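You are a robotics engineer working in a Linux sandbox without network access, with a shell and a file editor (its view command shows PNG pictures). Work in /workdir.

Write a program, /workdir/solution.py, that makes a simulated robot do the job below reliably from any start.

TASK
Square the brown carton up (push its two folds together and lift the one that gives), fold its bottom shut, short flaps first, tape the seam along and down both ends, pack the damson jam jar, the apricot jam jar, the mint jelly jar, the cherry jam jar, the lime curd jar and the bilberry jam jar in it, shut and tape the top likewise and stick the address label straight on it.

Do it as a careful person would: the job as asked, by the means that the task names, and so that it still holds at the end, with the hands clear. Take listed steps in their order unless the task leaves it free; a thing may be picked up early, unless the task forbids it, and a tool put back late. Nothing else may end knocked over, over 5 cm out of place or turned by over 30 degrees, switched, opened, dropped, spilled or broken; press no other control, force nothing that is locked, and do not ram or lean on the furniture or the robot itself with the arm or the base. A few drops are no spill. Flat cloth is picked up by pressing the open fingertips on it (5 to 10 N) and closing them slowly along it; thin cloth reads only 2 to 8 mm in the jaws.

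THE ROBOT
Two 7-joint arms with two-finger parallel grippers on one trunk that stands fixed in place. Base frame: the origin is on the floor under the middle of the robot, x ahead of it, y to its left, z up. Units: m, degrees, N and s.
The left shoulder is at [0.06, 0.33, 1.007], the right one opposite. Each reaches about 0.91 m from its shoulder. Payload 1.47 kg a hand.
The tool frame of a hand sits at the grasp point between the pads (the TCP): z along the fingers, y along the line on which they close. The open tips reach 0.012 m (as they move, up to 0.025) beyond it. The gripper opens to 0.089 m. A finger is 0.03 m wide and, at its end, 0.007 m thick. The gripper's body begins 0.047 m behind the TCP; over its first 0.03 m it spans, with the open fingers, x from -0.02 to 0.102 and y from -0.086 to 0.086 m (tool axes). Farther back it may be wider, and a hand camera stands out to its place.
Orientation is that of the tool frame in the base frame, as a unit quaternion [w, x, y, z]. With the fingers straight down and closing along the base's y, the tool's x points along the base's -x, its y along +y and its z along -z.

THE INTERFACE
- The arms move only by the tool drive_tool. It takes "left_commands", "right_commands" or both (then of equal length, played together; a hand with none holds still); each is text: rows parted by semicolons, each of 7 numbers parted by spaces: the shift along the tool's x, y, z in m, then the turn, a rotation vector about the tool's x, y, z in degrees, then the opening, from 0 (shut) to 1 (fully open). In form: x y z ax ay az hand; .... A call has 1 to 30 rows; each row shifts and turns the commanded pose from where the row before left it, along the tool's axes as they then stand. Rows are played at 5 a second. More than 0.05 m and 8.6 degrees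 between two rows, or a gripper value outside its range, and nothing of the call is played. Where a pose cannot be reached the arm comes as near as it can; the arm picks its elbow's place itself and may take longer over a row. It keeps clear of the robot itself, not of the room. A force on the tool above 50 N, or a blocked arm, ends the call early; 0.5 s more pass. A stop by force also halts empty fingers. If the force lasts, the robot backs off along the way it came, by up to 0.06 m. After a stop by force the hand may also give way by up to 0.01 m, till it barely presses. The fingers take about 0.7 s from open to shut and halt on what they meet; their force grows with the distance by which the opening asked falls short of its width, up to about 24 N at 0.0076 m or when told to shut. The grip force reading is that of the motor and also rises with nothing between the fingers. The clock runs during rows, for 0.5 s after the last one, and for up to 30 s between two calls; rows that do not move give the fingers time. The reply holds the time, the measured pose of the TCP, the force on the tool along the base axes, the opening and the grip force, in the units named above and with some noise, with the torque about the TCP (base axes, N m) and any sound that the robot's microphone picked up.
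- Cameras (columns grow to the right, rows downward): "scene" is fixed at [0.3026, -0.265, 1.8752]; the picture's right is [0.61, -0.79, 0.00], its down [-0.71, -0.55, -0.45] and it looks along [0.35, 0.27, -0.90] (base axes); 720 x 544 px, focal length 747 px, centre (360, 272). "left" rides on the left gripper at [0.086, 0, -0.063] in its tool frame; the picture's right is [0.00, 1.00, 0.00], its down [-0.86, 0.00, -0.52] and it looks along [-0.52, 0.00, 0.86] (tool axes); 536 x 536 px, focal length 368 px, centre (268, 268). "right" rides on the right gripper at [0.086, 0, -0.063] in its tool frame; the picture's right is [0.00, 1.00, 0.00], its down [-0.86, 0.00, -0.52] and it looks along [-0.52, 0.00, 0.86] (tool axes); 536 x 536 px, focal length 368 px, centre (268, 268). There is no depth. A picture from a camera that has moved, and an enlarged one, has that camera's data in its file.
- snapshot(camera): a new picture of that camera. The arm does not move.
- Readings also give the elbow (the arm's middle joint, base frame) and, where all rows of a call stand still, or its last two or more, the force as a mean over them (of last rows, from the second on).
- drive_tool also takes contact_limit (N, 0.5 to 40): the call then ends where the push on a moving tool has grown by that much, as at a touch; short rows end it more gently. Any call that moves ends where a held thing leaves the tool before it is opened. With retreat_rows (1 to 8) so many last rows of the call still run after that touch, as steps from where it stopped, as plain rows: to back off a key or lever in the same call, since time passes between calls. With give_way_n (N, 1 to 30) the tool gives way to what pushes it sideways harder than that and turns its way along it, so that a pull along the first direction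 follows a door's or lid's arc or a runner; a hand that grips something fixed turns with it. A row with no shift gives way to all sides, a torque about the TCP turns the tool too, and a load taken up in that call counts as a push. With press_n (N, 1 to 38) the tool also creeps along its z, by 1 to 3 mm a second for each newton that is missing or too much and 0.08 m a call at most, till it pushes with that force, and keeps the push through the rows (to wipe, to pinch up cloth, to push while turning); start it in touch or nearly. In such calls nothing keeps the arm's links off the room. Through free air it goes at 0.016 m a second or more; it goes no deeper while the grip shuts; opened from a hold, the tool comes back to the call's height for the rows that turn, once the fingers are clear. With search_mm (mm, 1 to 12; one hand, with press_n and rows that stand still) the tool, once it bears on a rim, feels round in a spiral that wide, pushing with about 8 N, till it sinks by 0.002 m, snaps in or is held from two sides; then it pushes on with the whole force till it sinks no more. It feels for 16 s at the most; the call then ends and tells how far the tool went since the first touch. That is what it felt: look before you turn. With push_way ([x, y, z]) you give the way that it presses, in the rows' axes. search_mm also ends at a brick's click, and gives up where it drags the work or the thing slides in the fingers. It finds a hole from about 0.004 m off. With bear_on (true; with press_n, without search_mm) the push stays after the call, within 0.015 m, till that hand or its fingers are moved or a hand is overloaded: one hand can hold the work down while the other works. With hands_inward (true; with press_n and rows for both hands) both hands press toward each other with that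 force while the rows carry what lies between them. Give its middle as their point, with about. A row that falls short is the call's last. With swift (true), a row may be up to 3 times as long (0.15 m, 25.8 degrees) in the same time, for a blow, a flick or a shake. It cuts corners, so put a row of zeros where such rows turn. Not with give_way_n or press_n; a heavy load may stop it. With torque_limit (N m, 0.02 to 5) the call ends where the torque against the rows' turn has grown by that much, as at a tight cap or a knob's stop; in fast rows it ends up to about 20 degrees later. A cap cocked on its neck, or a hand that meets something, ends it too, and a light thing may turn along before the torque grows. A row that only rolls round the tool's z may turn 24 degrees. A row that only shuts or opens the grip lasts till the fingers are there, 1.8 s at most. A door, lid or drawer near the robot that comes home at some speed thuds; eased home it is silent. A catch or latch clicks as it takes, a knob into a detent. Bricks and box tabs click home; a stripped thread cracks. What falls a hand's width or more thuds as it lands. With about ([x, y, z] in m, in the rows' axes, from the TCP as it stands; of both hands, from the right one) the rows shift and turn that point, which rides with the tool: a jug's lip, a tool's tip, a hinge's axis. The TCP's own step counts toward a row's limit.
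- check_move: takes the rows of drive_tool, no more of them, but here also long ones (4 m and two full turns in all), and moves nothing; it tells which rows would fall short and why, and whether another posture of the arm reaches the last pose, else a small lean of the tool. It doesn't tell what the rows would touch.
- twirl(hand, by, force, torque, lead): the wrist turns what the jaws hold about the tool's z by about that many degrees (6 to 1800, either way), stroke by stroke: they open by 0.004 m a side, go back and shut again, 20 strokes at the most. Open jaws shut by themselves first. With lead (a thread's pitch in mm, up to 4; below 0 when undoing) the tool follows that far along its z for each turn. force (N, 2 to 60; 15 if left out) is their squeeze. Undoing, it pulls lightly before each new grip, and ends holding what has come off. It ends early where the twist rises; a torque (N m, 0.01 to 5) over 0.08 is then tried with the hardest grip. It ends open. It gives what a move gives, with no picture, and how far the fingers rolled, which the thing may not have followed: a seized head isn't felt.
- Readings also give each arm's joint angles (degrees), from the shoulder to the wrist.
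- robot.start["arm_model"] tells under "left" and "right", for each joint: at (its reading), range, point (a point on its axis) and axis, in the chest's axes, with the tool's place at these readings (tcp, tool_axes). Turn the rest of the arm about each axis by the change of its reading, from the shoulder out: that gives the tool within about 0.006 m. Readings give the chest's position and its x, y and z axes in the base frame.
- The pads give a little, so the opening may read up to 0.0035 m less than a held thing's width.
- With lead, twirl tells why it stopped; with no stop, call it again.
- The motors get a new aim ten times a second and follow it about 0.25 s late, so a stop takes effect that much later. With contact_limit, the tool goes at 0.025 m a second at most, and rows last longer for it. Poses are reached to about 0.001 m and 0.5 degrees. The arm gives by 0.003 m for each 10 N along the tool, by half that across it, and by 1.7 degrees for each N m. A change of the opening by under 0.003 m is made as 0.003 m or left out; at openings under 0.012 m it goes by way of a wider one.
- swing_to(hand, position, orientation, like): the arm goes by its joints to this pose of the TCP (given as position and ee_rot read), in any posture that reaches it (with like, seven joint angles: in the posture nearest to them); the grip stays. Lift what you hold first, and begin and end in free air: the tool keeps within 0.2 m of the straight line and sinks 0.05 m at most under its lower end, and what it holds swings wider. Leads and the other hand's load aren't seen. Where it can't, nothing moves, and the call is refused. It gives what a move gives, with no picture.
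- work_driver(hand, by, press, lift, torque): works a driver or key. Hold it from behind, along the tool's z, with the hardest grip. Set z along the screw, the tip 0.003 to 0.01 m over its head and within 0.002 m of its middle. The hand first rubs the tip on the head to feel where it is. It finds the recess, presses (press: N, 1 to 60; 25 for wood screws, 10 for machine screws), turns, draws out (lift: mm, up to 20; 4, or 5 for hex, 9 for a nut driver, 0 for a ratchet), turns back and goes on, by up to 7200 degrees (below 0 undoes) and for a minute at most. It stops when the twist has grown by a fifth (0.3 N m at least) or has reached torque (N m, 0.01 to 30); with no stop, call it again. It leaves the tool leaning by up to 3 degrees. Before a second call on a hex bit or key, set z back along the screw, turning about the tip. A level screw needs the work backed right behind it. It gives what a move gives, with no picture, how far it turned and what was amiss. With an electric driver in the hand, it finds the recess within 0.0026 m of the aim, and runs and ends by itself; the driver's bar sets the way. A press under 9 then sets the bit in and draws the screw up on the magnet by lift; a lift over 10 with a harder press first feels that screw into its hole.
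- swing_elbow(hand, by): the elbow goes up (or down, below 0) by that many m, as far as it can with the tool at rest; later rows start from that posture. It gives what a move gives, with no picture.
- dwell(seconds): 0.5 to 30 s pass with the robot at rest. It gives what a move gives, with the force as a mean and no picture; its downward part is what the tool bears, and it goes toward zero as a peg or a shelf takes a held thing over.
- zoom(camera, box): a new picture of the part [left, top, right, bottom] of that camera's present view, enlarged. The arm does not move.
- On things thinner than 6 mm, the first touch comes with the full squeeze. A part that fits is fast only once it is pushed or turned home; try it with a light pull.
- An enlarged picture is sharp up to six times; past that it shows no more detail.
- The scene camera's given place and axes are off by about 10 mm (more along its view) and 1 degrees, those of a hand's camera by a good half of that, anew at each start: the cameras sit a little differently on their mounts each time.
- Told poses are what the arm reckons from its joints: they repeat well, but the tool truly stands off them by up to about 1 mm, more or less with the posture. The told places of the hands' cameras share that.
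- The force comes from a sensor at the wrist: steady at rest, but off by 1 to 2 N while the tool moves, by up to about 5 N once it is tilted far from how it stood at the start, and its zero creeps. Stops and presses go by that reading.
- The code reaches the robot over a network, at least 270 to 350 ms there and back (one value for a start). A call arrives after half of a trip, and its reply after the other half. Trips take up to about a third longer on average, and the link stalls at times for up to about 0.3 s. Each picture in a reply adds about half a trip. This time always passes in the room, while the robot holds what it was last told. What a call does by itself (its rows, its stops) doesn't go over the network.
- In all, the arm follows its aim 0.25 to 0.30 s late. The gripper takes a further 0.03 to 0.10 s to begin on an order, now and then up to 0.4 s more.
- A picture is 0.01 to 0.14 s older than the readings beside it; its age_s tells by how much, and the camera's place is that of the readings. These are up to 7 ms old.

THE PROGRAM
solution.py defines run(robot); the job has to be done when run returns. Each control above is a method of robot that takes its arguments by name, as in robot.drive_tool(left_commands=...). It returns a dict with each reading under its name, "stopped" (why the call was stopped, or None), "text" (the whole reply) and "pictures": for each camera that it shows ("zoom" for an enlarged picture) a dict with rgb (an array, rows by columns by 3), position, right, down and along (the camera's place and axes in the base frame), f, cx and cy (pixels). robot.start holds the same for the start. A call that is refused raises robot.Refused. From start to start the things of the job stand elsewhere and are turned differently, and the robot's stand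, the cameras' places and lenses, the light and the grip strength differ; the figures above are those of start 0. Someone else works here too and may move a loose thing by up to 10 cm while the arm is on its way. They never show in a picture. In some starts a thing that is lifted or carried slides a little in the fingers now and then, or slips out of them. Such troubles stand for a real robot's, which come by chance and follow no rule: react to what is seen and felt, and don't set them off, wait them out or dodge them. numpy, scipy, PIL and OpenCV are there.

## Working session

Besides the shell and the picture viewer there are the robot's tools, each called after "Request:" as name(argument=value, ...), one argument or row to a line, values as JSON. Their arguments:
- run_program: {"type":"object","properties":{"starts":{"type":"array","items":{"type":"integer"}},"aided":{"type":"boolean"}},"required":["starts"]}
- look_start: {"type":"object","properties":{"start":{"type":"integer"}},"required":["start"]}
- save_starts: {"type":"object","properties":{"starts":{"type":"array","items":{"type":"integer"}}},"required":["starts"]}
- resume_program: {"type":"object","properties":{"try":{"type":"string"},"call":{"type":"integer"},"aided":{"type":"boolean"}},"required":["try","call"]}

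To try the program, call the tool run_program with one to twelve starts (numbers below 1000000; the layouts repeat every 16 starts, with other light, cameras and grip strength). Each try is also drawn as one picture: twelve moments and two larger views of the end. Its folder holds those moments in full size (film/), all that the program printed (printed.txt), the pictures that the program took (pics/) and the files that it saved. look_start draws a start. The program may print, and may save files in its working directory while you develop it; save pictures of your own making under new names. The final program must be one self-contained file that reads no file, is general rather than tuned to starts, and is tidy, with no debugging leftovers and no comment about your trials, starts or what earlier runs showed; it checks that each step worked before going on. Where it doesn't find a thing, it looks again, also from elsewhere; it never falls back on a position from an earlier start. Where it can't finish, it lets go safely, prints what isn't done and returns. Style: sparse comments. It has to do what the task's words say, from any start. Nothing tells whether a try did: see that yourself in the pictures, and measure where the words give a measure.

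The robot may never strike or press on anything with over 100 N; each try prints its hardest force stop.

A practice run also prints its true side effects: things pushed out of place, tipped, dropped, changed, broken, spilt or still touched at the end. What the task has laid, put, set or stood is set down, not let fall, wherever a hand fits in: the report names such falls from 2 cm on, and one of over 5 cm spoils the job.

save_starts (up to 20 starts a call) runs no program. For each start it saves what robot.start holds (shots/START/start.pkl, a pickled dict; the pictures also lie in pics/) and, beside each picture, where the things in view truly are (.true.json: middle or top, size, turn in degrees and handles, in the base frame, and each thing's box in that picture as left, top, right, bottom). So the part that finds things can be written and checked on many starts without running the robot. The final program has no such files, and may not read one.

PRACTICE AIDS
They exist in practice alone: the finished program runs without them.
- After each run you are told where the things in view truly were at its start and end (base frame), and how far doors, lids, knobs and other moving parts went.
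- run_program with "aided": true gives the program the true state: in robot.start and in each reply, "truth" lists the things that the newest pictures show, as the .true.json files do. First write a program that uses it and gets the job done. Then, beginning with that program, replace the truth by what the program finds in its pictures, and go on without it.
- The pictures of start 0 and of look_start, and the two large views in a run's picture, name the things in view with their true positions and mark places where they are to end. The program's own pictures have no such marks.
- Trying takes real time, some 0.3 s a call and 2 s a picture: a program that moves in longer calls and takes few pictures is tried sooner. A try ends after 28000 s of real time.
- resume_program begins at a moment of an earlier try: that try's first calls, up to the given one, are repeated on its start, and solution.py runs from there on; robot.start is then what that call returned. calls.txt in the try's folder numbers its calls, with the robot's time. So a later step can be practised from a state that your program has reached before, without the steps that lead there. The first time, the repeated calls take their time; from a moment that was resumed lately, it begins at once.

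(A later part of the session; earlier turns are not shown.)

```bash
cd /workdir; cat solution.py | sed -n 1,420p
```

```text
"""Erects a carton, packs six jars in it, tapes it shut and labels it."""
import colorsys
import re
from contextlib import suppress
from functools import partial

import cv2
import numpy as np
from scipy import ndimage
from scipy.optimize import least_squares, linear_sum_assignment
from scipy.spatial import KDTree
from scipy.spatial.transform import Rotation

A = np.array
norm = np.linalg.norm
X, Y, Z = np.eye(3)
SIDE = {'left': 1, 'right': -1}
TABLE = 0.74
STROKE = 0.0888
WRIST = 0.247
REACH = 0.685
CAMERA = A([0.086, 0, -0.063])
GAZE = A([-0.5174, 0, 0.8557])


class Snag(Exception):
    """A step did not work out."""


class Short(Snag):
    """An arm could not follow its way to the end."""


def unit(v):
    return A(v, float) / norm(v)


def cos(deg):
    return np.cos(np.radians(deg))


def sin(deg):
    return np.sin(np.radians(deg))


def wrap(deg, period=360):
    return (deg + period / 2) % period - period / 2


def heading(deg):
    return A([cos(deg), sin(deg), 0])


def azimuth(v):
    return np.degrees(np.arctan2(v[1], v[0]))


def level(p, z):
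    return A([p[0], p[1], z])


def rot(axis, deg):
    return Rotation.from_rotvec(unit(axis) * deg, degrees=True).as_matrix()


def turn_between(R, S):
    return Rotation.from_matrix(R.T @ S).as_rotvec(degrees=True)


def frame(z, x):
    """Tool axes as columns, from the fingers' direction and the camera's side."""
    z = unit(z)
    x = unit(x - z * (x @ z))
    return np.column_stack([x, np.cross(z, x), z])


def hanging(roll, tilt=(0, 0, 0)):
    """Tool axes with the fingers down and the camera toward roll, then tilted by a rotation vector."""
    return Rotation.from_rotvec(tilt, degrees=True).as_matrix() @ frame(-Z, heading(roll))


def tilt_and_roll(R):
    axis = np.cross(-Z, R[:, 2])
    tilt = axis / (norm(axis) + 1e-12) * np.degrees(np.arctan2(norm(axis), -R[2, 2]))
    return tilt, azimuth(Rotation.from_rotvec(-tilt, degrees=True).apply(R[:, 0]))


def tip(opening):
    """How far the fingertips reach beyond the TCP."""
    return np.interp(opening, [0, 0.25, 0.5, 0.75, 1], [0.025, 0.0248, 0.0235, 0.019, 0.012])


def touch(point, normal, R, opening=0.0, gap=0.0):
    """Goal that puts the fingertips on a surface."""
    reach = 0.012 * abs(R[:, 0] @ normal) + (opening * STROKE / 2 + 0.003) * abs(R[:, 1] @ normal) + 0.004
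    return point - R[:, 2] * (tip(opening) - 0.004) + normal * (reach + gap), R, opening


def viewpoint(eye, target, top):
    """Goal that has the hand camera look from eye at target, with the picture's top toward top."""
    R = frame(A(target) - eye, top) @ frame(GAZE, X).T
    return eye - R @ CAMERA, R


class Arms:
    """Moves the hands through goals: (position, axes, opening), where None or nothing means unchanged."""

    def __init__(self, robot):
        self.robot = robot
        self.last = robot.start
        self.heard = []
        self.holding, self.taken = {}, {}
        self.shoulder = {h: A(self.last['chest position']) + [0.06, 0.33 * s, 0] for h, s in SIDE.items()}
        self.aim = {h: (*self.pose(h), min(1.0, self.gap(h) / STROKE)) for h in SIDE}

    def call(self, name, **kw):
        reply = getattr(self.robot, name)(**kw)
        if 'left_position' in reply:
            self.last = reply
        for sounds in re.findall(r'heard: (.*)', reply['text']):
            self.heard += re.findall(r'\w+', sounds)
        return reply

    def pose(self, h):
        w, x, y, z = self.last[h + '_ee_rot']
        return A(self.last[h + '_position']), Rotation.from_quat([x, y, z, w]).as_matrix()

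    def gap(self, h):
        return self.last[h + '_opening']

    def force(self, h):
        return A(self.last[h + '_wrist_force'])

    def stretch(self, h, p, R):
        return p - WRIST * R[:, 2] - self.shoulder[h]

    def reaches(self, h, p, R, *_):
        return norm(self.stretch(h, p, R)) < REACH

    def wound(self, h, p, R):
        """How far the camera is turned from the far side of the hand; the wrist's end stop lies opposite."""
        return wrap(tilt_and_roll(R)[1] - azimuth(self.stretch(h, p, R) + 0.1 * X))

    def within_reach(self, h, p, R, opening=None):
        """The goal, with the hand tipped toward its shoulder as far as it takes to reach it."""
        for _ in range(30):
            if self.reaches(h, p, R):
                break
            R = rot(np.cross(R[:, 2], p - self.shoulder[h]), 2) @ R
        return p, R, opening

    def swivel(self, h, start, goal):
        """Axes along a leg; wide turns go the way round that keeps the wrist off its end stop."""
        turn = turn_between(start[1], goal[1])
        if norm(turn) < 45:
            return lambda t: start[1] @ Rotation.from_rotvec(t * turn, degrees=True).as_matrix()
        ends = []
        for p, R, _ in (start, goal):
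            wound = self.wound(h, p, R)
            joint = SIDE[h] * self.last[h + '_joint angles'][6]
            if R is start[1] and norm(turn_between(R, self.pose(h)[1])) < 5 and abs(wound - joint) > 270:
                wound += 360 * np.sign(joint)
            ends.append(np.r_[azimuth(self.stretch(h, p, R) + 0.1 * X) + wound, tilt_and_roll(R)[0]])
        mix = lambda t: ends[0] + t * (ends[1] - ends[0])
        return lambda t: hanging(mix(t)[0], mix(t)[1:])

    def trace(self, goals, step, turn):
        """Cuts the way into rows, drawing the wrist in where a turn would carry it out of reach."""
        poses = {h: [self.aim[h]] for h in goals}
        for k in range(max(map(len, goals.values()))):
            legs, rows = {}, 1
            for h, way in goals.items():
                start = poses[h][-1]
                wanted = (*way[k], None, None, None) if k < len(way) else (None,) * 3
                goal = [a if b is None else b for a, b in zip(start, wanted)]
                axes = self.swivel(h, start, goal)
                swept = 10 * max(norm(turn_between(axes(t), axes(t + 0.1))) for t in (0, 0.45, 0.9))
                rows = max(rows, int(np.ceil(max(norm(goal[0] - start[0]) / step, swept / turn) - 1e-3)))
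                legs[h] = start, goal, axes
            for h, (start, goal, axes) in legs.items():
                most = max(REACH - 0.01, *(norm(self.stretch(h, p, R)) for p, R, _ in (start, goal)))
                for t in np.arange(1, rows + 1) / rows:
                    p, R = start[0] + t * (goal[0] - start[0]), axes(t)
                    out = self.stretch(h, p, R)
                    poses[h].append((p - out * max(0, 1 - most / norm(out)), R, start[2] + t * (goal[2] - start[2])))
        return poses

    def go(self, goals, step=0.04, turn=8.0, hold=0, **options):
        """Plays the hands' lists of goals together. Tells whether a touch ended the move."""
        poses = self.trace(goals, step, turn)
        for way in poses.values():
            way += [way[-1]] * hold
        total = len(way) - 1
        for first in range(0, total, 30):
            rows = {h + '_commands': ';'.join(map(self.row, way[first:first + 30], way[first + 1:])) for h, way in poses.items()}
            reply = self.call('drive_tool', **rows, **options)
            stopped = reply['stopped']
            at = re.search(r'stopped in row (\d+)', reply['text'])
            done = min(first + (int(at[1]) if at else 30), total)
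            self.aim.update({h: way[done] for h, way in poses.items()})
            if not stopped and 'out of reach' not in reply['text']:
                self.check_holds()
                continue
            # Any stop takes the push off both hands.
            pushing = {h: [aim] for h, aim in self.aim.items() if h not in poses and norm(aim[0] - self.pose(h)[0]) > 0.003}
            self.aim = {h: (*self.pose(h), aim[2]) for h, aim in self.aim.items()}
            self.check_holds()
            if not stopped:
                raise Short('a hand did not reach its goal')
            if 'left the tool' in stopped:
                rest = {h: way[done:] for h, way in poses.items()}
                return self.go({**pushing, **rest}, min(0.045, max(step, 0.01) * 1.1), 8.3, **options)
            if 'contact_limit' not in options:
                raise Snag(stopped)
            if pushing:
                self.go(pushing)
            return True
        return False

    def check_holds(self):
        for h, width in self.holding.items():
            if self.gap(h) < width - 0.008:
                del self.holding[h]
                raise Snag('a thing slipped out of the %s hand' % h)

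    @staticmethod
    def row(a, b):
        return ' '.join('%.5f' % v for v in (*a[1].T @ (b[0] - a[0]), *turn_between(a[1], b[1]), b[2]))

    def move(self, h, p=None, R=None, opening=None, **options):
        return self.go({h: [(p, R, opening)]}, **options)

    def both(self, steps, **options):
        return self.go({h: [s[h] for s in steps] for h in SIDE}, **options)

    def shifted(self, h, by):
        return (self.aim[h][0] + by,)

    def raised(self, h, z):
        """Goal straight above the hand, no lower than z."""
        p, R, _ = self.aim[h]
        return self.within_reach(h, level(p, max(p[2], z)), R)

    def squeeze(self):
        """How hard the hands push toward each other."""
        across = unit(level(self.aim['left'][0] - self.aim['right'][0], 0))
        return min(s * self.force(h) @ across for h, s in SIDE.items())

    def check_clasp(self, least):
        if self.squeeze() < least:
            raise Snag('the carton is not between the hands')

    def snap(self, camera):
        return self.call('snapshot', camera=camera)['pictures'][camera]

    def grip(self, h, width):
        self.move(h, opening=max(0, width - 0.016) / STROKE, hold=4)
        if abs(self.gap(h) - width) > 0.005:
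            raise Snag('the %s hand missed its grip' % h)
        self.holding[h], self.taken[h] = width, self.aim[h][:2]

    def release(self, h, gap):
        self.holding.pop(h, None)
        self.move(h, opening=gap / STROKE, hold=3)

    def swing(self, h, p, R):
        """Takes the arm to the pose by its joints, which also unwinds it."""
        x, y, z, w = Rotation.from_matrix(R).as_quat()
        with suppress(self.robot.Refused):
            self.call('swing_to', hand=h, position=p.tolist(), orientation=[w, x, y, z], like=[0, 0, 0, 110, 0, 70, 0])
            self.aim[h] = (*self.pose(h), self.aim[h][2])

    def rest(self, hands=tuple(SIDE)):
        """Brings the hands to their resting places."""
        homes = {h: (A([0.42, 0.33 * SIDE[h], 1.12]), hanging(0), 1.0) for h in hands}
        away = lambda h: norm(self.aim[h][0] - homes[h][0]) > 0.003 or self.aim[h][2] < 1
        for _ in range(3):
            for group in [hands] + [[h] for h in hands]:
                if any(map(away, group)):
                    with suppress(Short):
                        self.go({h: [self.raised(h, 1.08), homes[h]] for h in group})
            for h in hands:
                if away(h) or abs(A(self.last[h + '_joint angles'])[[0, 2, 4]]).max() > 25:
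                    self.swing(h, *homes[h][:2])
            if not any(map(away, hands)):
                return


JARS = {'damson jam': 262, 'apricot jam': 33, 'mint jelly': 145, 'cherry jam': 357, 'lime curd': 54, 'bilberry jam': 214}
LID = 0.805
LID_RADIUS = 0.0221
FALLEN = 0.765
HUB, HUB_RADIUS = A([-0.1055, 0.058, 0.798]), 0.0365
# The carton is measured from the middle of its walls, with x along the seam.
LONG, WIDE, HIGH = 0.123, 0.089, 0.0525


def ring(count):
    angles = np.arange(count) * 360 / count
    return np.column_stack([cos(angles), sin(angles), np.zeros(count)])


def blur(image, sigma):
    return cv2.GaussianBlur(image, (0, 0), sigma)


def sample(image, uv):
    """Interpolated values of an image at (column, row) places."""
    flat = np.float32(uv).reshape(-1, 2)
    size = len(flat)
    grid = np.resize(flat, (-(-size // 1000), 1000, 2))
    values = cv2.remap(image, grid, None, cv2.INTER_LINEAR, borderMode=cv2.BORDER_REPLICATE)
    return values.reshape(-1, *image.shape[2:])[:size].reshape(*uv.shape[:-1], *image.shape[2:])


def tones(rgb):
    """Lightness, redness and yellowness, as logarithms so that the light's strength drops out."""
    r, g, b = np.moveaxis(np.log(rgb + 8), -1, 0)
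    return np.stack([(r + g + b) / 3, r - g, g - b], -1)


def peaks(score, least, apart):
    rows, columns = np.nonzero((score >= ndimage.maximum_filter(score, apart)) & (score > least))
    return sorted(zip(rows, columns), key=lambda at: -score[at])


class View:
    """A hand camera's picture, with the camera's place corrected for how it sits on its mount."""

    def __init__(self, picture, hand, gap, mount):
        self.hand = hand
        self.rgb = np.float32(picture['rgb'])
        self.smoothed = {}
        self.told = A(picture['position']), np.column_stack([picture[k] for k in ('right', 'down', 'along')])
        self.f, self.centre = picture['f'], A([picture['cx'], picture['cy']])
        self.remount(mount)
        self.open = self.clear_of_fingers(gap)

    def remount(self, mount):
        self.eye = self.told[0] + self.told[1] @ mount[:3]
        self.axes = self.told[1] @ Rotation.from_rotvec(mount[3:]).as_matrix()

    def clear_of_fingers(self, gap):
        mask = np.ones(self.rgb.shape[:2], np.float32)
        axes = np.column_stack([Y, np.cross(GAZE, Y), GAZE])
        for s in (-1, 1):
            corners = A([[x, s * (gap / 2 + y), z] for x in (-0.016, 0.016)
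                         for y, z in ((0, tip(gap / STROKE)), (0.008, tip(gap / STROKE)), (0.03, -0.04), (-0.01, -0.05))])
            seen = (corners - CAMERA) @ axes
            cv2.fillConvexPoly(mask, cv2.convexHull(np.int32(self.centre + self.f * seen[:, :2] / seen[:, 2:])), 0)
        mask = cv2.erode(mask, np.ones((45, 45)))
        mask[:2] = mask[-2:] = mask[:, :2] = mask[:, -2:] = 0
        return mask

    def project(self, points):
        seen = (points - self.eye) @ self.axes
        return self.centre + self.f * seen[..., :2] / np.maximum(seen[..., 2:], 1e-3)

    def on_plane(self, uv, z):
        ray = self.axes @ np.r_[(uv - self.centre) / self.f, 1]
        return self.eye + ray * (z - self.eye[2]) / ray[2]

    def colours(self, points):
        return sample(self.rgb, self.project(points))

    def tones(self, sigma):
        if sigma not in self.smoothed:
            self.smoothed[sigma] = blur(tones(self.rgb), sigma)
        return self.smoothed[sigma]

    def shows(self, points):
        return sample(self.open, self.project(points)) > 0.99

    def overhead(self, z, pitch, reach=0.42):
        """The picture laid on a level plane: places, colours and where they are valid."""
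        steps = np.arange(-reach, reach, pitch)
        x, y = np.meshgrid(self.eye[0] + steps, self.eye[1] + steps, indexing='ij')
        places = np.dstack([x, y, np.full_like(x, z)])
        return places, self.colours(places), self.shows(places)


def disc_contrast(image, inner, outer):
    """How far an image falls off outward, on all but a few sides, around each pixel."""
    at = lambda shift: np.roll(image, tuple(-np.round(shift[:2]).astype(int)), (0, 1))
    falls = np.sort([at(inner * d) - at(outer * d) for d in ring(16)], 0)
    return falls[2:8].mean(0)


def fit_circle(view, centre, radius, channel, slack=0.005):
    """Middle and radius of a level disc that is brighter in channel than what lies round it, and the share of its rim found."""
    spokes = ring(48)
    radii = radius + np.arange(-slack, slack, 0.00025)
    for _ in range(2):
        profile = channel(view.colours(centre + spokes[:, None] * radii[:, None]))
        fall = -ndimage.gaussian_filter(profile, (0.7, 3), order=(0, 1), mode=('wrap', 'nearest'))
        found = radii[fall.argmax(1)] - radius
        miss = lambda q: spokes[:, :2] @ q[:2] + q[2] - found
        fit = least_squares(miss, np.zeros(3), loss='cauchy', f_scale=0.0005)
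        centre = centre + np.r_[fit.x[:2], 0]
    return centre, radius + fit.x[2], np.mean(abs(fit.fun) < 0.0012) * (abs(fit.x[2]) < 0.003)


def gingham(view, centre):
    """How strongly a disc is chequered, the colour that its dark checks take away, and how white it is."""
    steps = np.arange(-16, 16) * 0.001
    offsets = np.dstack([*np.meshgrid(steps, steps), np.zeros((32, 32))])
    patch = view.colours(centre + offsets)
    grey = patch.sum(2)
    window = np.outer(np.hanning(32), np.hanning(32))
    power = abs(np.fft.fft2((grey - grey.mean()) * window, (128, 128))) ** 2
    waves = np.hypot(*np.meshgrid(*[np.fft.fftfreq(128)] * 2))
    crossed = np.minimum(power, np.roll(np.rot90(power), 1, 0))
    checks = crossed[(waves > 1 / 10) & (waves < 1 / 7)].max() / power.sum() * 100
    low, high = np.quantile(grey, [0.3, 0.7])
    light, dark = patch[grey >= high].mean(0), patch[grey <= low].mean(0)
    return checks, 1 - dark / light, np.median(patch.min(2))


def mismatch(name, hues):
    """How far the hues seen on a lid lie from that of the named jar."""
```

```bash
cd /workdir; cat solution.py | sed -n 420,860p
```

```text
    """How far the hues seen on a lid lie from that of the named jar."""
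    return np.median([abs(wrap(hue - JARS[name])) for hue in hues if hue is not None] or [25])


def fit_lid(view, centre):
    return fit_circle(view, centre, LID_RADIUS, lambda rgb: rgb[..., 2] + 0.5 * rgb[..., 1])


def find_lids(view, z=LID):
    """Middles and hues of the jar lids that a picture shows. A lid in glare has no hue."""
    pitch = 0.002
    places, rgb, valid = view.overhead(z, pitch)
    blue = blur(rgb[..., 2], 1.1)
    score = disc_contrast(blue, 0.018 / pitch, 0.028 / pitch) / (blur(blue, 4) + 20) * ndimage.minimum_filter(valid, 27)
    lids = []
    for at in peaks(score, 0.05, 15)[:12]:
        centre, _, rim = fit_lid(view, places[at])
        checks, tint, white = gingham(view, centre)
        chequered = checks > 0.22 and tint.max() > 0.04
        if (chequered and rim > 0.45 or white > 235 and rim > 0.7) and all(norm(centre - other) > 0.03 for other, _ in lids):
            lids.append((centre, 360 * colorsys.rgb_to_hsv(*1 - tint)[0] if chequered else None))
    return lids


def gather(sightings, within):
    """Groups sightings, each of which begins with a place, by that place."""
    groups = []
    for sighting in sightings:
        near = [g for g in groups if norm(np.mean([s[0] for s in g], 0) - sighting[0]) < within]
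        if near:
            near[0].append(sighting)
        else:
            groups.append([sighting])
    return groups


def fit_mounts(views):
    """How the two cameras sit on their mounts, such that all pictures agree on the lids' places and show their true size."""
    sightings = [(c, view, view.project(c), view.project(c + fit_lid(view, c)[1] * X)) for view in views for c, _ in find_lids(view)]
    groups = gather(sightings, 0.035)
    leeway = np.tile([0.004, 0.004, 0.008, 0.008, 0.008, 0.008], 2)

    def miss(q):
        for view in views:
            view.remount(q[:6] if view.hand == 'left' else q[6:])
        places = [A([view.on_plane(uv, LID) for _, view, uv, _ in group]) for group in groups]
        sizes = [(norm(view.on_plane(rim, LID) - view.on_plane(uv, LID)) - LID_RADIUS) / (0.005 * norm(view.eye - c) ** 2)
                 for c, view, uv, rim in sightings]
        return np.concatenate([(p - p.mean(0)).ravel() / 0.0005 for p in places] + [sizes, 0.6 * q / leeway])

    q = least_squares(miss, np.zeros(12), x_scale=leeway, loss='soft_l1').x
    q = least_squares(miss, q, x_scale=leeway, loss='cauchy', f_scale=2).x
    return {'left': q[:6], 'right': q[6:]}


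def place(points, poses):
    """Points of a thing's own frame, for each of its poses (x, y, yaw)."""
    x, y, yaw = np.moveaxis(A(poses, float)[..., None, :], -1, 0)
    a, b, z = np.moveaxis(A(points, float), -1, 0)
    c, s = cos(yaw), sin(yaw)
    return np.stack(np.broadcast_arrays(x + c * a - s * b, y + s * a + c * b, z), -1)


def sides(corners):
    return list(zip(corners, np.roll(corners, -1, 0)))


def rectangle(x0, x1, y0, y1, z):
    return A([[x0, y0, z], [x1, y0, z], [x1, y1, z], [x0, y1, z]])


class Outline:
    """A thing's edges, in short pieces. A step tells how the tones change from an edge's right to its left."""

    def __init__(self, edges, step=None, panels=(), piece=0.04):
        pieces = []
        for a, b in edges:
            count = max(1, round(norm(b - a) / piece))
            along = (np.arange(4 * count) + 0.5) / (4 * count)
            pieces.append((a + along[:, None] * (b - a)).reshape(count, 4, 3))
        self.pieces = np.concatenate(pieces)
        self.step, self.panels = step, panels

    def unhidden(self, view, pose):
        points = place(self.pieces.reshape(-1, 3), pose)
        seen = view.shows(points)
        for panel in self.panels:
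            corner, a, _, b = place(panel, pose)
            normal = unit(np.cross(a - corner, b - corner))
            depth = (points - corner) @ normal
            share = depth / (depth - (view.eye - corner) @ normal + 1e-9)
            hit = points + share[:, None] * (view.eye - points) - corner
            inside = [abs(hit @ side / (side @ side) - 0.5) < 0.5 - 0.003 / norm(side) for side in (a - corner, b - corner)]
            seen &= ~((abs(depth) > 0.005) & (share > 0) & (share < 1) & inside[0] & inside[1])
        return self.pieces[seen.reshape(-1, 4).all(1)]

    def strengths(self, view, pieces, poses, sigma):
        uv = view.project(place(pieces.reshape(-1, 3), poses)).reshape(len(poses), -1, 4, 2)
        run = uv[:, :, 3:] - uv[:, :, :1]
        left = run[..., ::-1] * [1, -1] / (norm(run, axis=-1, keepdims=True) + 1e-6) * 1.2 * sigma
        change = (sample(view.tones(sigma), uv + left) - sample(view.tones(sigma), uv - left)).mean(2)
        size = norm(change * [1, 2, 2], axis=-1) if self.step is None else change @ self.step
        return size / (abs(size) + 0.15)

    def fit(self, views, pose, slack, turn):
        """The best pose within slack and turn of the given one, and how well the edges show there."""
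        pose, span = A(pose, float), A([slack, slack, turn])
        radius = norm(self.pieces[..., :2], axis=-1).max()
        for sigma in (4, 2, 1, 1):
            pitch = A([1, 1, np.degrees(1 / radius)]) * min(0.0013 * sigma, span[0] / 3)
            grids = [np.arange(-n, n + 1) * p for n, p in zip(np.ceil(span / pitch), pitch)]
            poses = pose + np.stack(np.meshgrid(*grids), -1).reshape(-1, 3)
            seen = [(view, self.unhidden(view, pose)) for view in views]
            seen = [(view, pieces) for view, pieces in seen if len(pieces)]
            count = sum(len(pieces) for _, pieces in seen)
            if count < len(self.pieces) / 5:
                return pose, 0.0
            score = np.concatenate([sum(self.strengths(view, pieces, batch, sigma).sum(1) for view, pieces in seen)
                                    for batch in np.array_split(poses, 1 + len(poses) // 2000)]) / count
            pose, span = poses[score.argmax()], 1.2 * pitch
        return pose, score.max()


class Plan:
    """The table top seen from above, put together from several pictures."""
    PITCH = 0.004

    def __init__(self, views, z=TABLE):
        self.xs, self.ys = np.arange(0.2, 1.05, self.PITCH), np.arange(-0.8, 0.8, self.PITCH)
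        x, y = np.meshgrid(self.xs, self.ys, indexing='ij')
        self.places = np.dstack([x, y, np.full_like(x, z)])
        layers = np.ma.masked_array([sample(view.tones(1), view.project(self.places)) for view in views],
                                    [np.dstack([~view.shows(self.places)] * 3) for view in views])
        self.tones = np.float32(np.ma.median(layers, 0).filled(0))
        self.light, self.red, self.yellow = np.moveaxis(self.tones, -1, 0)
        self.brown = (self.yellow > 0.16) & (self.yellow > self.red - 0.12)

    def at(self, image, points):
        return sample(np.float32(image), (points[..., 1::-1] - [self.ys[0], self.xs[0]]) / self.PITCH)

    def front_edge(self):
        share = self.brown[self.xs < 0.6][:, abs(self.ys + 0.05) < 0.5].mean(1)
        return self.xs[np.cumsum(share - 0.45).argmin()] + self.PITCH / 2

    def free_top(self, edge):
        """Places for a jar's lid that lie well inside the table's top."""
        beyond = self.ys[self.brown[self.xs > edge + 0.02][:90].mean(0) < 0.3]
        left, right = beyond[beyond > 0.4].min(initial=0.8), beyond[beyond < -0.4].max(initial=-0.8)
        return block([edge + 0.045, right + 0.05, LID], [0.8, left - 0.05, LID], 0.012)[::2]

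    def blots(self):
        """Places where something of a jar's size differs in colour from its surroundings, the clearest first."""
        chroma = np.uint8(np.clip(128 + 100 * self.tones * [0, 1, 1], 0, 255))
        odd = np.minimum(norm(np.float32(chroma) - cv2.medianBlur(chroma, 33), axis=-1), 50)
        return [self.places[at] for at in peaks(blur(odd, 3.5), 15, 13)]

    def card(self):
        """The two ends of the instruction card's foot."""
        white = (abs(self.yellow) < 0.16) & (abs(self.red) < 0.16) & (self.light > np.median(self.light[self.brown]) - 0.3)
        white &= self.places[..., 0] > self.front_edge() + 0.2
        white = ndimage.binary_opening(ndimage.binary_closing(white, iterations=2), iterations=2)
        parts, count = ndimage.label(white)
        if not count:
            return None
        part = parts == 1 + np.bincount(parts.ravel())[1:].argmax()
        columns = np.nonzero(part.any(0))[0]
        foot = self.places[part.argmax(0)[columns], columns, :2]
        if len(foot) < 50:
            return None
        lines = [(a, unit(b - a)) for a, b in zip(foot[::2], foot[30::2])]
        on_line = max((abs((foot - a) @ [d[1], -d[0]]) < 0.007 for a, d in lines), key=np.sum)
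        line, ends = np.polyfit(foot[on_line, 1], foot[on_line, 0], 1), foot[on_line][[0, -1], 1]
        return np.column_stack([np.polyval(line, ends), ends, [TABLE] * 2])


def find_fallen(views, near):
    """Pose of a jar that lies on its side, with its x toward the lid, and how well it shows."""
    point = lambda x, radius, angle: A([x, radius * sin(angle), FALLEN + radius * cos(angle)])
    edges = [(point(-0.03, 0.025, s * 84), point(0.016, 0.025, s * 84)) for s in (-1, 1)]
    for x in (-0.0325, 0.022, 0.0325):
        edges += [(point(x, 0.023, angle), point(x, 0.023, angle + 35)) for angle in range(-70, 70, 35)]
    outline = Outline(edges, piece=0.012)
    return max((outline.fit(views, [*near[:2], yaw], 0.02, 45) for yaw in range(-180, 180, 90)), key=lambda f: f[1])


def flat_outline():
    half = [(0.133, 0.035), (0.133, 0.202), (0.05, 0.202), (0.05, 0.206)]
    half = [(0.05, -0.206), (0.05, -0.202), (0.137, -0.202), (0.137, 0.035)] + half
    corners = A([(x, y, TABLE + 0.007) for x, y in half + [(-x, y) for x, y in half[::-1]]])
    edges = [(a, b) for a, b in sides(corners) if norm(b - a) > 0.01]
    return Outline(edges, A([0, -0.5, -1.5]))


def find_flat(views):
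    """Pose of the flat carton; its x runs from the bottom flaps to the top flaps."""
    plan = Plan(views)
    inner, outer = (Outline(sides(rectangle(-0.137 - m, 0.137 + m, -0.205 - m, 0.205 + m, 0)), piece=1).pieces.reshape(-1, 3) for m in (-0.01, 0.01))
    poses = np.stack(np.meshgrid(np.arange(0.44, 0.8, 0.008), np.arange(-0.3, 0.25, 0.008), np.arange(-45, 46, 3)), -1).reshape(-1, 3)
    within, without = place(inner, poses), place(outer, poses)
    contrast = np.clip(abs(plan.at(plan.yellow, without) - plan.at(plan.yellow, within)), 0, 0.12) * plan.at(plan.brown, within)
    score = contrast.mean(1) - plan.at(plan.yellow, within).std(1)
    return flat_outline().fit(views, poses[score.argmax()], 0.012, 4)


def tube_outline(angle):
    """The opened carton lying on a long wall, with its x along the tube and its end walls at angle."""
    shift, top = 0.085 * cos(angle), TABLE + 0.004 + 0.17 * sin(angle)
    low, high = rectangle(-0.135, 0.135, shift - 0.123, shift + 0.123, TABLE), rectangle(-0.136, 0.136, -shift - 0.122, -shift + 0.122, top)
    walls = [A([low[k], low[k + 1], high[k + 1], high[k]]) for k in (0, 2)]
    return Outline(sides(low) + sides(high) + list(zip(low, high)), panels=walls + [high])


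def box_outline(state, height):
    """The standing carton, with its upper flaps open, spread, folded or shut."""
    low, rim = (rectangle(-LONG, LONG, -WIDE, WIDE, z) for z in (TABLE, height + 0.051))
    panels = [A([*foot, *head[::-1]]) for foot, head in zip(sides(low), sides(rim))]
    edges = sides(low) + list(zip(low, rim))
    angles = {'open': (0, 0), 'spread': (-33, 0), 'folded': (48, 90), 'shut': (90, 90)}[state]
    for k, (a, b) in enumerate(sides(rim)):
        angle, along = angles[k % 2], unit(b - a)
        out = (0.083 if k % 2 else 0.086) * (rot(along, -angle) @ Z)
        flap = A([a + 0.003 * along, b - 0.003 * along, b - 0.003 * along + out, a + 0.003 * along + out])
        panels.append(flap)
        edges += [(a, b)] * bool(angle) + sides(flap)[1:] * (angle < 90)
    return Outline(edges, panels=panels)


def find_tube(views, near):
    """Pose of the squared carton, which still lies, and how well it shows."""
    pose, _ = tube_outline(80).fit(views, near, 0.12, 15)
    return max((tube_outline(angle).fit(views, pose, 0.025, 4) for angle in range(68, 100, 4)), key=lambda f: f[1])


def taped_share(views, pose, top):
    """The share of the seam that is more orange than the flaps beside it."""
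    line = lambda v: place([[u, v, top] for u in np.linspace(-0.11, 0.11, 23)], pose)
    taped = False
    for view in views:
        orange = [sample(view.tones(1), view.project(line(v))) @ [0, 1, 1] for v in (-0.008, 0.008, -0.05, 0.05)]
        taped |= np.minimum(*orange[:2]) - np.maximum(*orange[2:]) > 0.12
    return taped.mean()


def find_gun(views):
    """Pose of the lying tape gun: its roller's place, and the way from its handle to there."""
    redness = lambda rgb: tones(rgb) @ np.float32([0, 1, -1])
    hubs = []
    for view in views:
        places, rgb, valid = view.overhead(HUB[2], 0.003)
        score = disc_contrast(blur(redness(rgb), 1), 9, 14) * ndimage.minimum_filter(valid, 25)
        for at in peaks(score, 0.4, 15)[:1]:
            centre, _, rim = fit_circle(view, places[at], HUB_RADIUS, redness)
            if rim > 0.6:
                hubs.append((centre, view))
    if not hubs:
        return None
    group = max(gather(hubs, 0.02), key=len)
    hub = np.mean([centre for centre, _ in group], 0)
    yaws = np.arange(-180, 180, 0.25)
    poses = np.column_stack([np.tile(hub[:2], (len(yaws), 1)), yaws])
    score = 0
    for _, view in group:
        lines = [place([[a, b - 0.027, 0.778] for a in np.linspace(-0.17, -0.08, 10)], poses) for b in (-0.006, 0.006, -0.019, 0.019)]
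        red = [np.clip(redness(view.colours(line)), -0.1, 0.6) for line in lines]
        score += ((red[0] + red[1] - red[2] - red[3]) * view.shows(lines[0])).mean(1)
    yaw = yaws[ndimage.gaussian_filter1d(score, 6, mode='wrap').argmax()]
    return np.r_[place([-HUB], [*hub[:2], yaw])[0, :2], yaw]


def hub_gauge(view, gun):
    """A function that tells from the hand's picture how far off its place the rim of the gripped gun's hub lies."""
    offsets = np.arange(-0.012, 0.012, 0.0002)
    spokes = view.project(place(HUB + ring(48)[26:33, None] * (HUB_RADIUS + offsets[:, None]), gun))
    return lambda later: offsets[np.diff(sample(later.tones(8), spokes) @ [0, 1, -1]).argmin(1)]


def find_label(views, z=0.816, near=None):
    """Pose of the label, with its x from the bar code to the heading."""
    white = Outline(sides(rectangle(-0.057, 0.057, -0.038, 0.038, z)), A([0.5, -0.5, -0.5]))
    band = Outline(sides(rectangle(-0.024, -0.008, -0.033, 0.033, z)), A([0, 1, -0.5]))
    found = []
    for view in views:
        places, rgb, valid = view.overhead(z, 0.004)
        blue = np.log(rgb[..., 2] + 30)
        score = disc_contrast(blur(blue, 2), 6, 16) * ndimage.minimum_filter(valid, 15)
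        for at in peaks(score, 0.15, 15)[:3] if near is None else [None]:
            pose, fit = white.fit([view], [*(places[at] if near is None else near)[:2], 0], 0.025, 90)
            ways = A([pose, pose + [0, 0, 180]])
            red = band.strengths(view, band.pieces, ways, 4).mean(1)
            found.append((fit + red.max(), ways[red.argmax()]))
    if not found:
        return None, 0
    score, pose = max(found, key=lambda f: f[0])
    pose, fit = white.fit(views, pose, 0.004, 3)
    return np.r_[pose[:2], wrap(pose[2])], score


JAR_WIDTH = 0.05
JAR_GRIP = 0.8
LEANS = (0, 15, 30, 45)
SLOTS = [(u, v) for u in (-0.042, 0.042) for v in (-0.056, 0, 0.056)]
PACKED_LID = LID + 0.008
ON_FLAPS, UPRIGHT, LYING = 0.876, 0.7925, 0.828
WORK_YAW = -15
GUN_GRIP = A([-0.203, 0.032, 0.769])
HANDLE_WIDTH = 0.022
ROLLER = A([0.203, 0.032, 0])
ROLLER_RADIUS = 0.0125
TAIL = 0.007
ROUNDS = 8
FEEDER_TOP = 0.816
LABEL_END = A([0.04, 0.0435, HIGH])


def seat(pose, z, turn=np.eye(3)):
    """A function that takes a goal from a thing's own frame into the base frame."""
    axes = rot(Z, pose[2]) @ turn
    return lambda p, R, opening=None: (level(pose, z) + axes @ p, axes @ R, opening)


def pair(at, goals):
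    return {h: at(*goal) for h, goal in goals.items()}


def moved(goal, by):
    return (goal[0] + by, *goal[1:])


def backed(goal, distance):
    return moved(goal, -distance * goal[1][:, 2])


def block(low, high, pitch=0.015):
    grids = [np.linspace(a, b, 2 + int((b - a) / pitch)) for a, b in zip(low, high)]
    return np.stack(np.meshgrid(*grids), -1).reshape(-1, 3)


def drum(top, radius):
    rim = ring(int(500 * radius)) * radius
    return top + np.concatenate([rim - depth * Z for depth in (0, 0.02, 0.04)] + [0.6 * rim[::2], 0.2 * rim[::6]])


def hand_distance(points, goals):
    """How near a hand comes to each of the points on its way through the goals."""
    nearest = np.full(len(points), np.inf)
    for p, R, opening in goals:
        w = opening * STROKE / 2
        boxes = A([[[-0.016, w, -0.012], [0.016, w + 0.008, tip(opening)]], [[-0.016, w, -0.03], [0.016, w + 0.022, -0.012]],
                   [[-0.02, 0, -0.06], [0.02, w + 0.04, -0.03]], [[-0.04, 0, -0.3], [0.04, 0.05, -0.047]],
                   [[-0.057, 0, -0.121], [0, 0.03, -0.081]], [[0, 0, -0.095], [0.107, 0.045, -0.06]]])
        seen = (points - p) @ R
        seen[:, 1] = abs(seen[:, 1])
        outside = np.maximum(np.maximum(boxes[:, None, 0] - seen, seen - boxes[:, None, 1]), 0)
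        nearest = np.minimum(nearest, norm(outside, axis=-1).min(0))
    return nearest


def clearance(points, goals):
    return hand_distance(points, goals).min(initial=1.0)


def rectangle_distance(points, pose, half):
    seen = (points - level(pose, 0)) @ rot(Z, pose[2])
    return norm(np.maximum(abs(seen[..., :2]) - half, 0), axis=-1)


def fold_grips(angle, squeeze):
    """The hands at the two folds of a carton that has opened by angle, measured from the left fold."""
    reach = tip(0.5)
    fold = A([0, -0.24 - 0.17 * cos(angle), 0.002 + 0.17 * sin(angle)])
    R = rot(X, np.degrees(np.arctan2(fold[2] - 0.004, -fold[1])) * -1) @ hanging(-90)
    right = fold - R @ [squeeze - 0.015, 0, reach - 0.006 - 0.01 * min(1, angle / 60)]
    lean = 0.9 * max(0, angle - 45)
    L = rot(X, -lean) @ hanging(-90)
    height = 0.0025 + 0.03 * sin(lean)
    inward = squeeze + ((height - 0.004) * cos(angle) / sin(angle) if lean else 0)
    return {'left': (A([0, -inward, height]) - L @ [0.015, 0, reach], L, 0.5), 'right': (right, R, 0.5)}


def squaring(flat, advance, x):
    """The hands' goals that open the flat carton and bring it straight, and where it lies on the way."""
    start = np.r_[place([[0, 0.205, 0]], flat)[0, :2], flat[2]]
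    end = A([x, flat[1] + 0.205 - advance, 0])
    steps, covered = [], []
    for angle in np.r_[2:16:1.2, 16:30:2.4, 30:105:3.7]:
        fold = start + (end - start) * (cos(2) - cos(angle)) / (cos(2) - cos(104))
        steps.append(pair(seat(fold, TABLE), fold_grips(angle, np.interp(angle, [16, 30, 60, 90], [0.014, 0.01, 0.004, 0.001]))))
        half = 0.12 + 0.085 * max(0, cos(angle))
        covered.append((np.r_[place([[0, -half, 0]], fold)[0, :2], fold[2]], (0.137, half)))
    return pair(seat(start, TABLE), fold_grips(2, -0.007)), steps, covered, end


def clasp(half, height, tilt, squeeze, camera):
    """Fingertips on the walls at y = +-half, the hands leaning toward z by tilt and their cameras toward camera * z."""
    corner = 0.012 * np.sign(tilt)
    goals = {}
    for h, s in SIDE.items():
        R = frame(-s * cos(tilt) * Y - sin(tilt) * Z, camera * Z)
        goals[h] = A([0, s * (half + 0.004 - squeeze), height + corner]) - R @ [corner * camera, 0, tip(0.3) - 0.004], R, 0.3
    return goals


def flap_pinches(angle, opening, leans, beyond=0.0):
    """The hands at the edges of the long flaps, which stand outward by angle."""
    goals = {}
    for (h, s), lean in zip(SIDE.items(), leans):
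        edge = A([0, s * 0.087, 0.0505]) + rot(X, -s * angle) @ [0, 0, 0.0865 + beyond]
        goals[h] = edge, rot(X, -s * min(angle, 66)) @ rot(Y, -lean) @ hanging(0), opening
    return goals


def on_flap(outward, along, angle, radius):
    """Place and normal on the outside of a flap that is folded in by angle."""
    hinge = outward * (0.121 if outward[0] else 0.087) + Z * (0.047 if outward[0] else 0.0505)
    normal = outward * cos(angle) + Z * sin(angle)
    return hinge + along + radius * (Z * cos(angle) - outward * sin(angle)) + 0.002 * normal, normal


def short_flap_pushes(angle, gap=0.0):
    """The open left hand pushes the far flap, and ends astride both; the right one pushes the near flap."""
    L = rot(Y, -25 * max(0, 1 - angle / 80)) @ rot(X, -22) @ hanging(-90)
    p = touch(*on_flap(X, 0.022 * Y, angle, 0.0745), L, 0, gap)[0] + 0.013 * L[:, 2] + STROKE / 2 * L[:, 1]
    R = rot(Z, 15) @ rot(Y, -55) @ hanging(0)
    return {'left': (p, L, 1.0), 'right': touch(*on_flap(-X, 0.015 * Y, angle, 0.055), R, 0, gap)}


def long_flap_push(h, angle, gap=0.0):
    s = SIDE[h]
    return touch(*on_flap(s * Y, -0.02 * X, angle, 0.07), rot(X, -55 * s) @ hanging(0), 0, gap)


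def fallen_grips():
    """Grips across a fallen jar, and whether the hand leans over the lid far enough to stand the jar up."""
    righting = [(A([0.012, 0, 0.006]), rot(Y, lean) @ hanging(roll)) for lean, roll in ((30, 0), (20, 0), (50, 180))]
    plain = [(R @ [0, 0, -0.012], R) for side in (0, -15, 15) for lean in (0, -20, 20, -40) for roll in (0, 180)
             for R in [rot(X, side) @ rot(Y, lean * cos(roll)) @ hanging(roll)]]
    return [((*grip, 0.75), k < len(righting)) for k, grip in enumerate(righting + plain)]


def gun_grip(gun, tipped=0.0):
    """The hand on the gun, which lies flat or is tipped up over its roller, up to a share of 1."""
```

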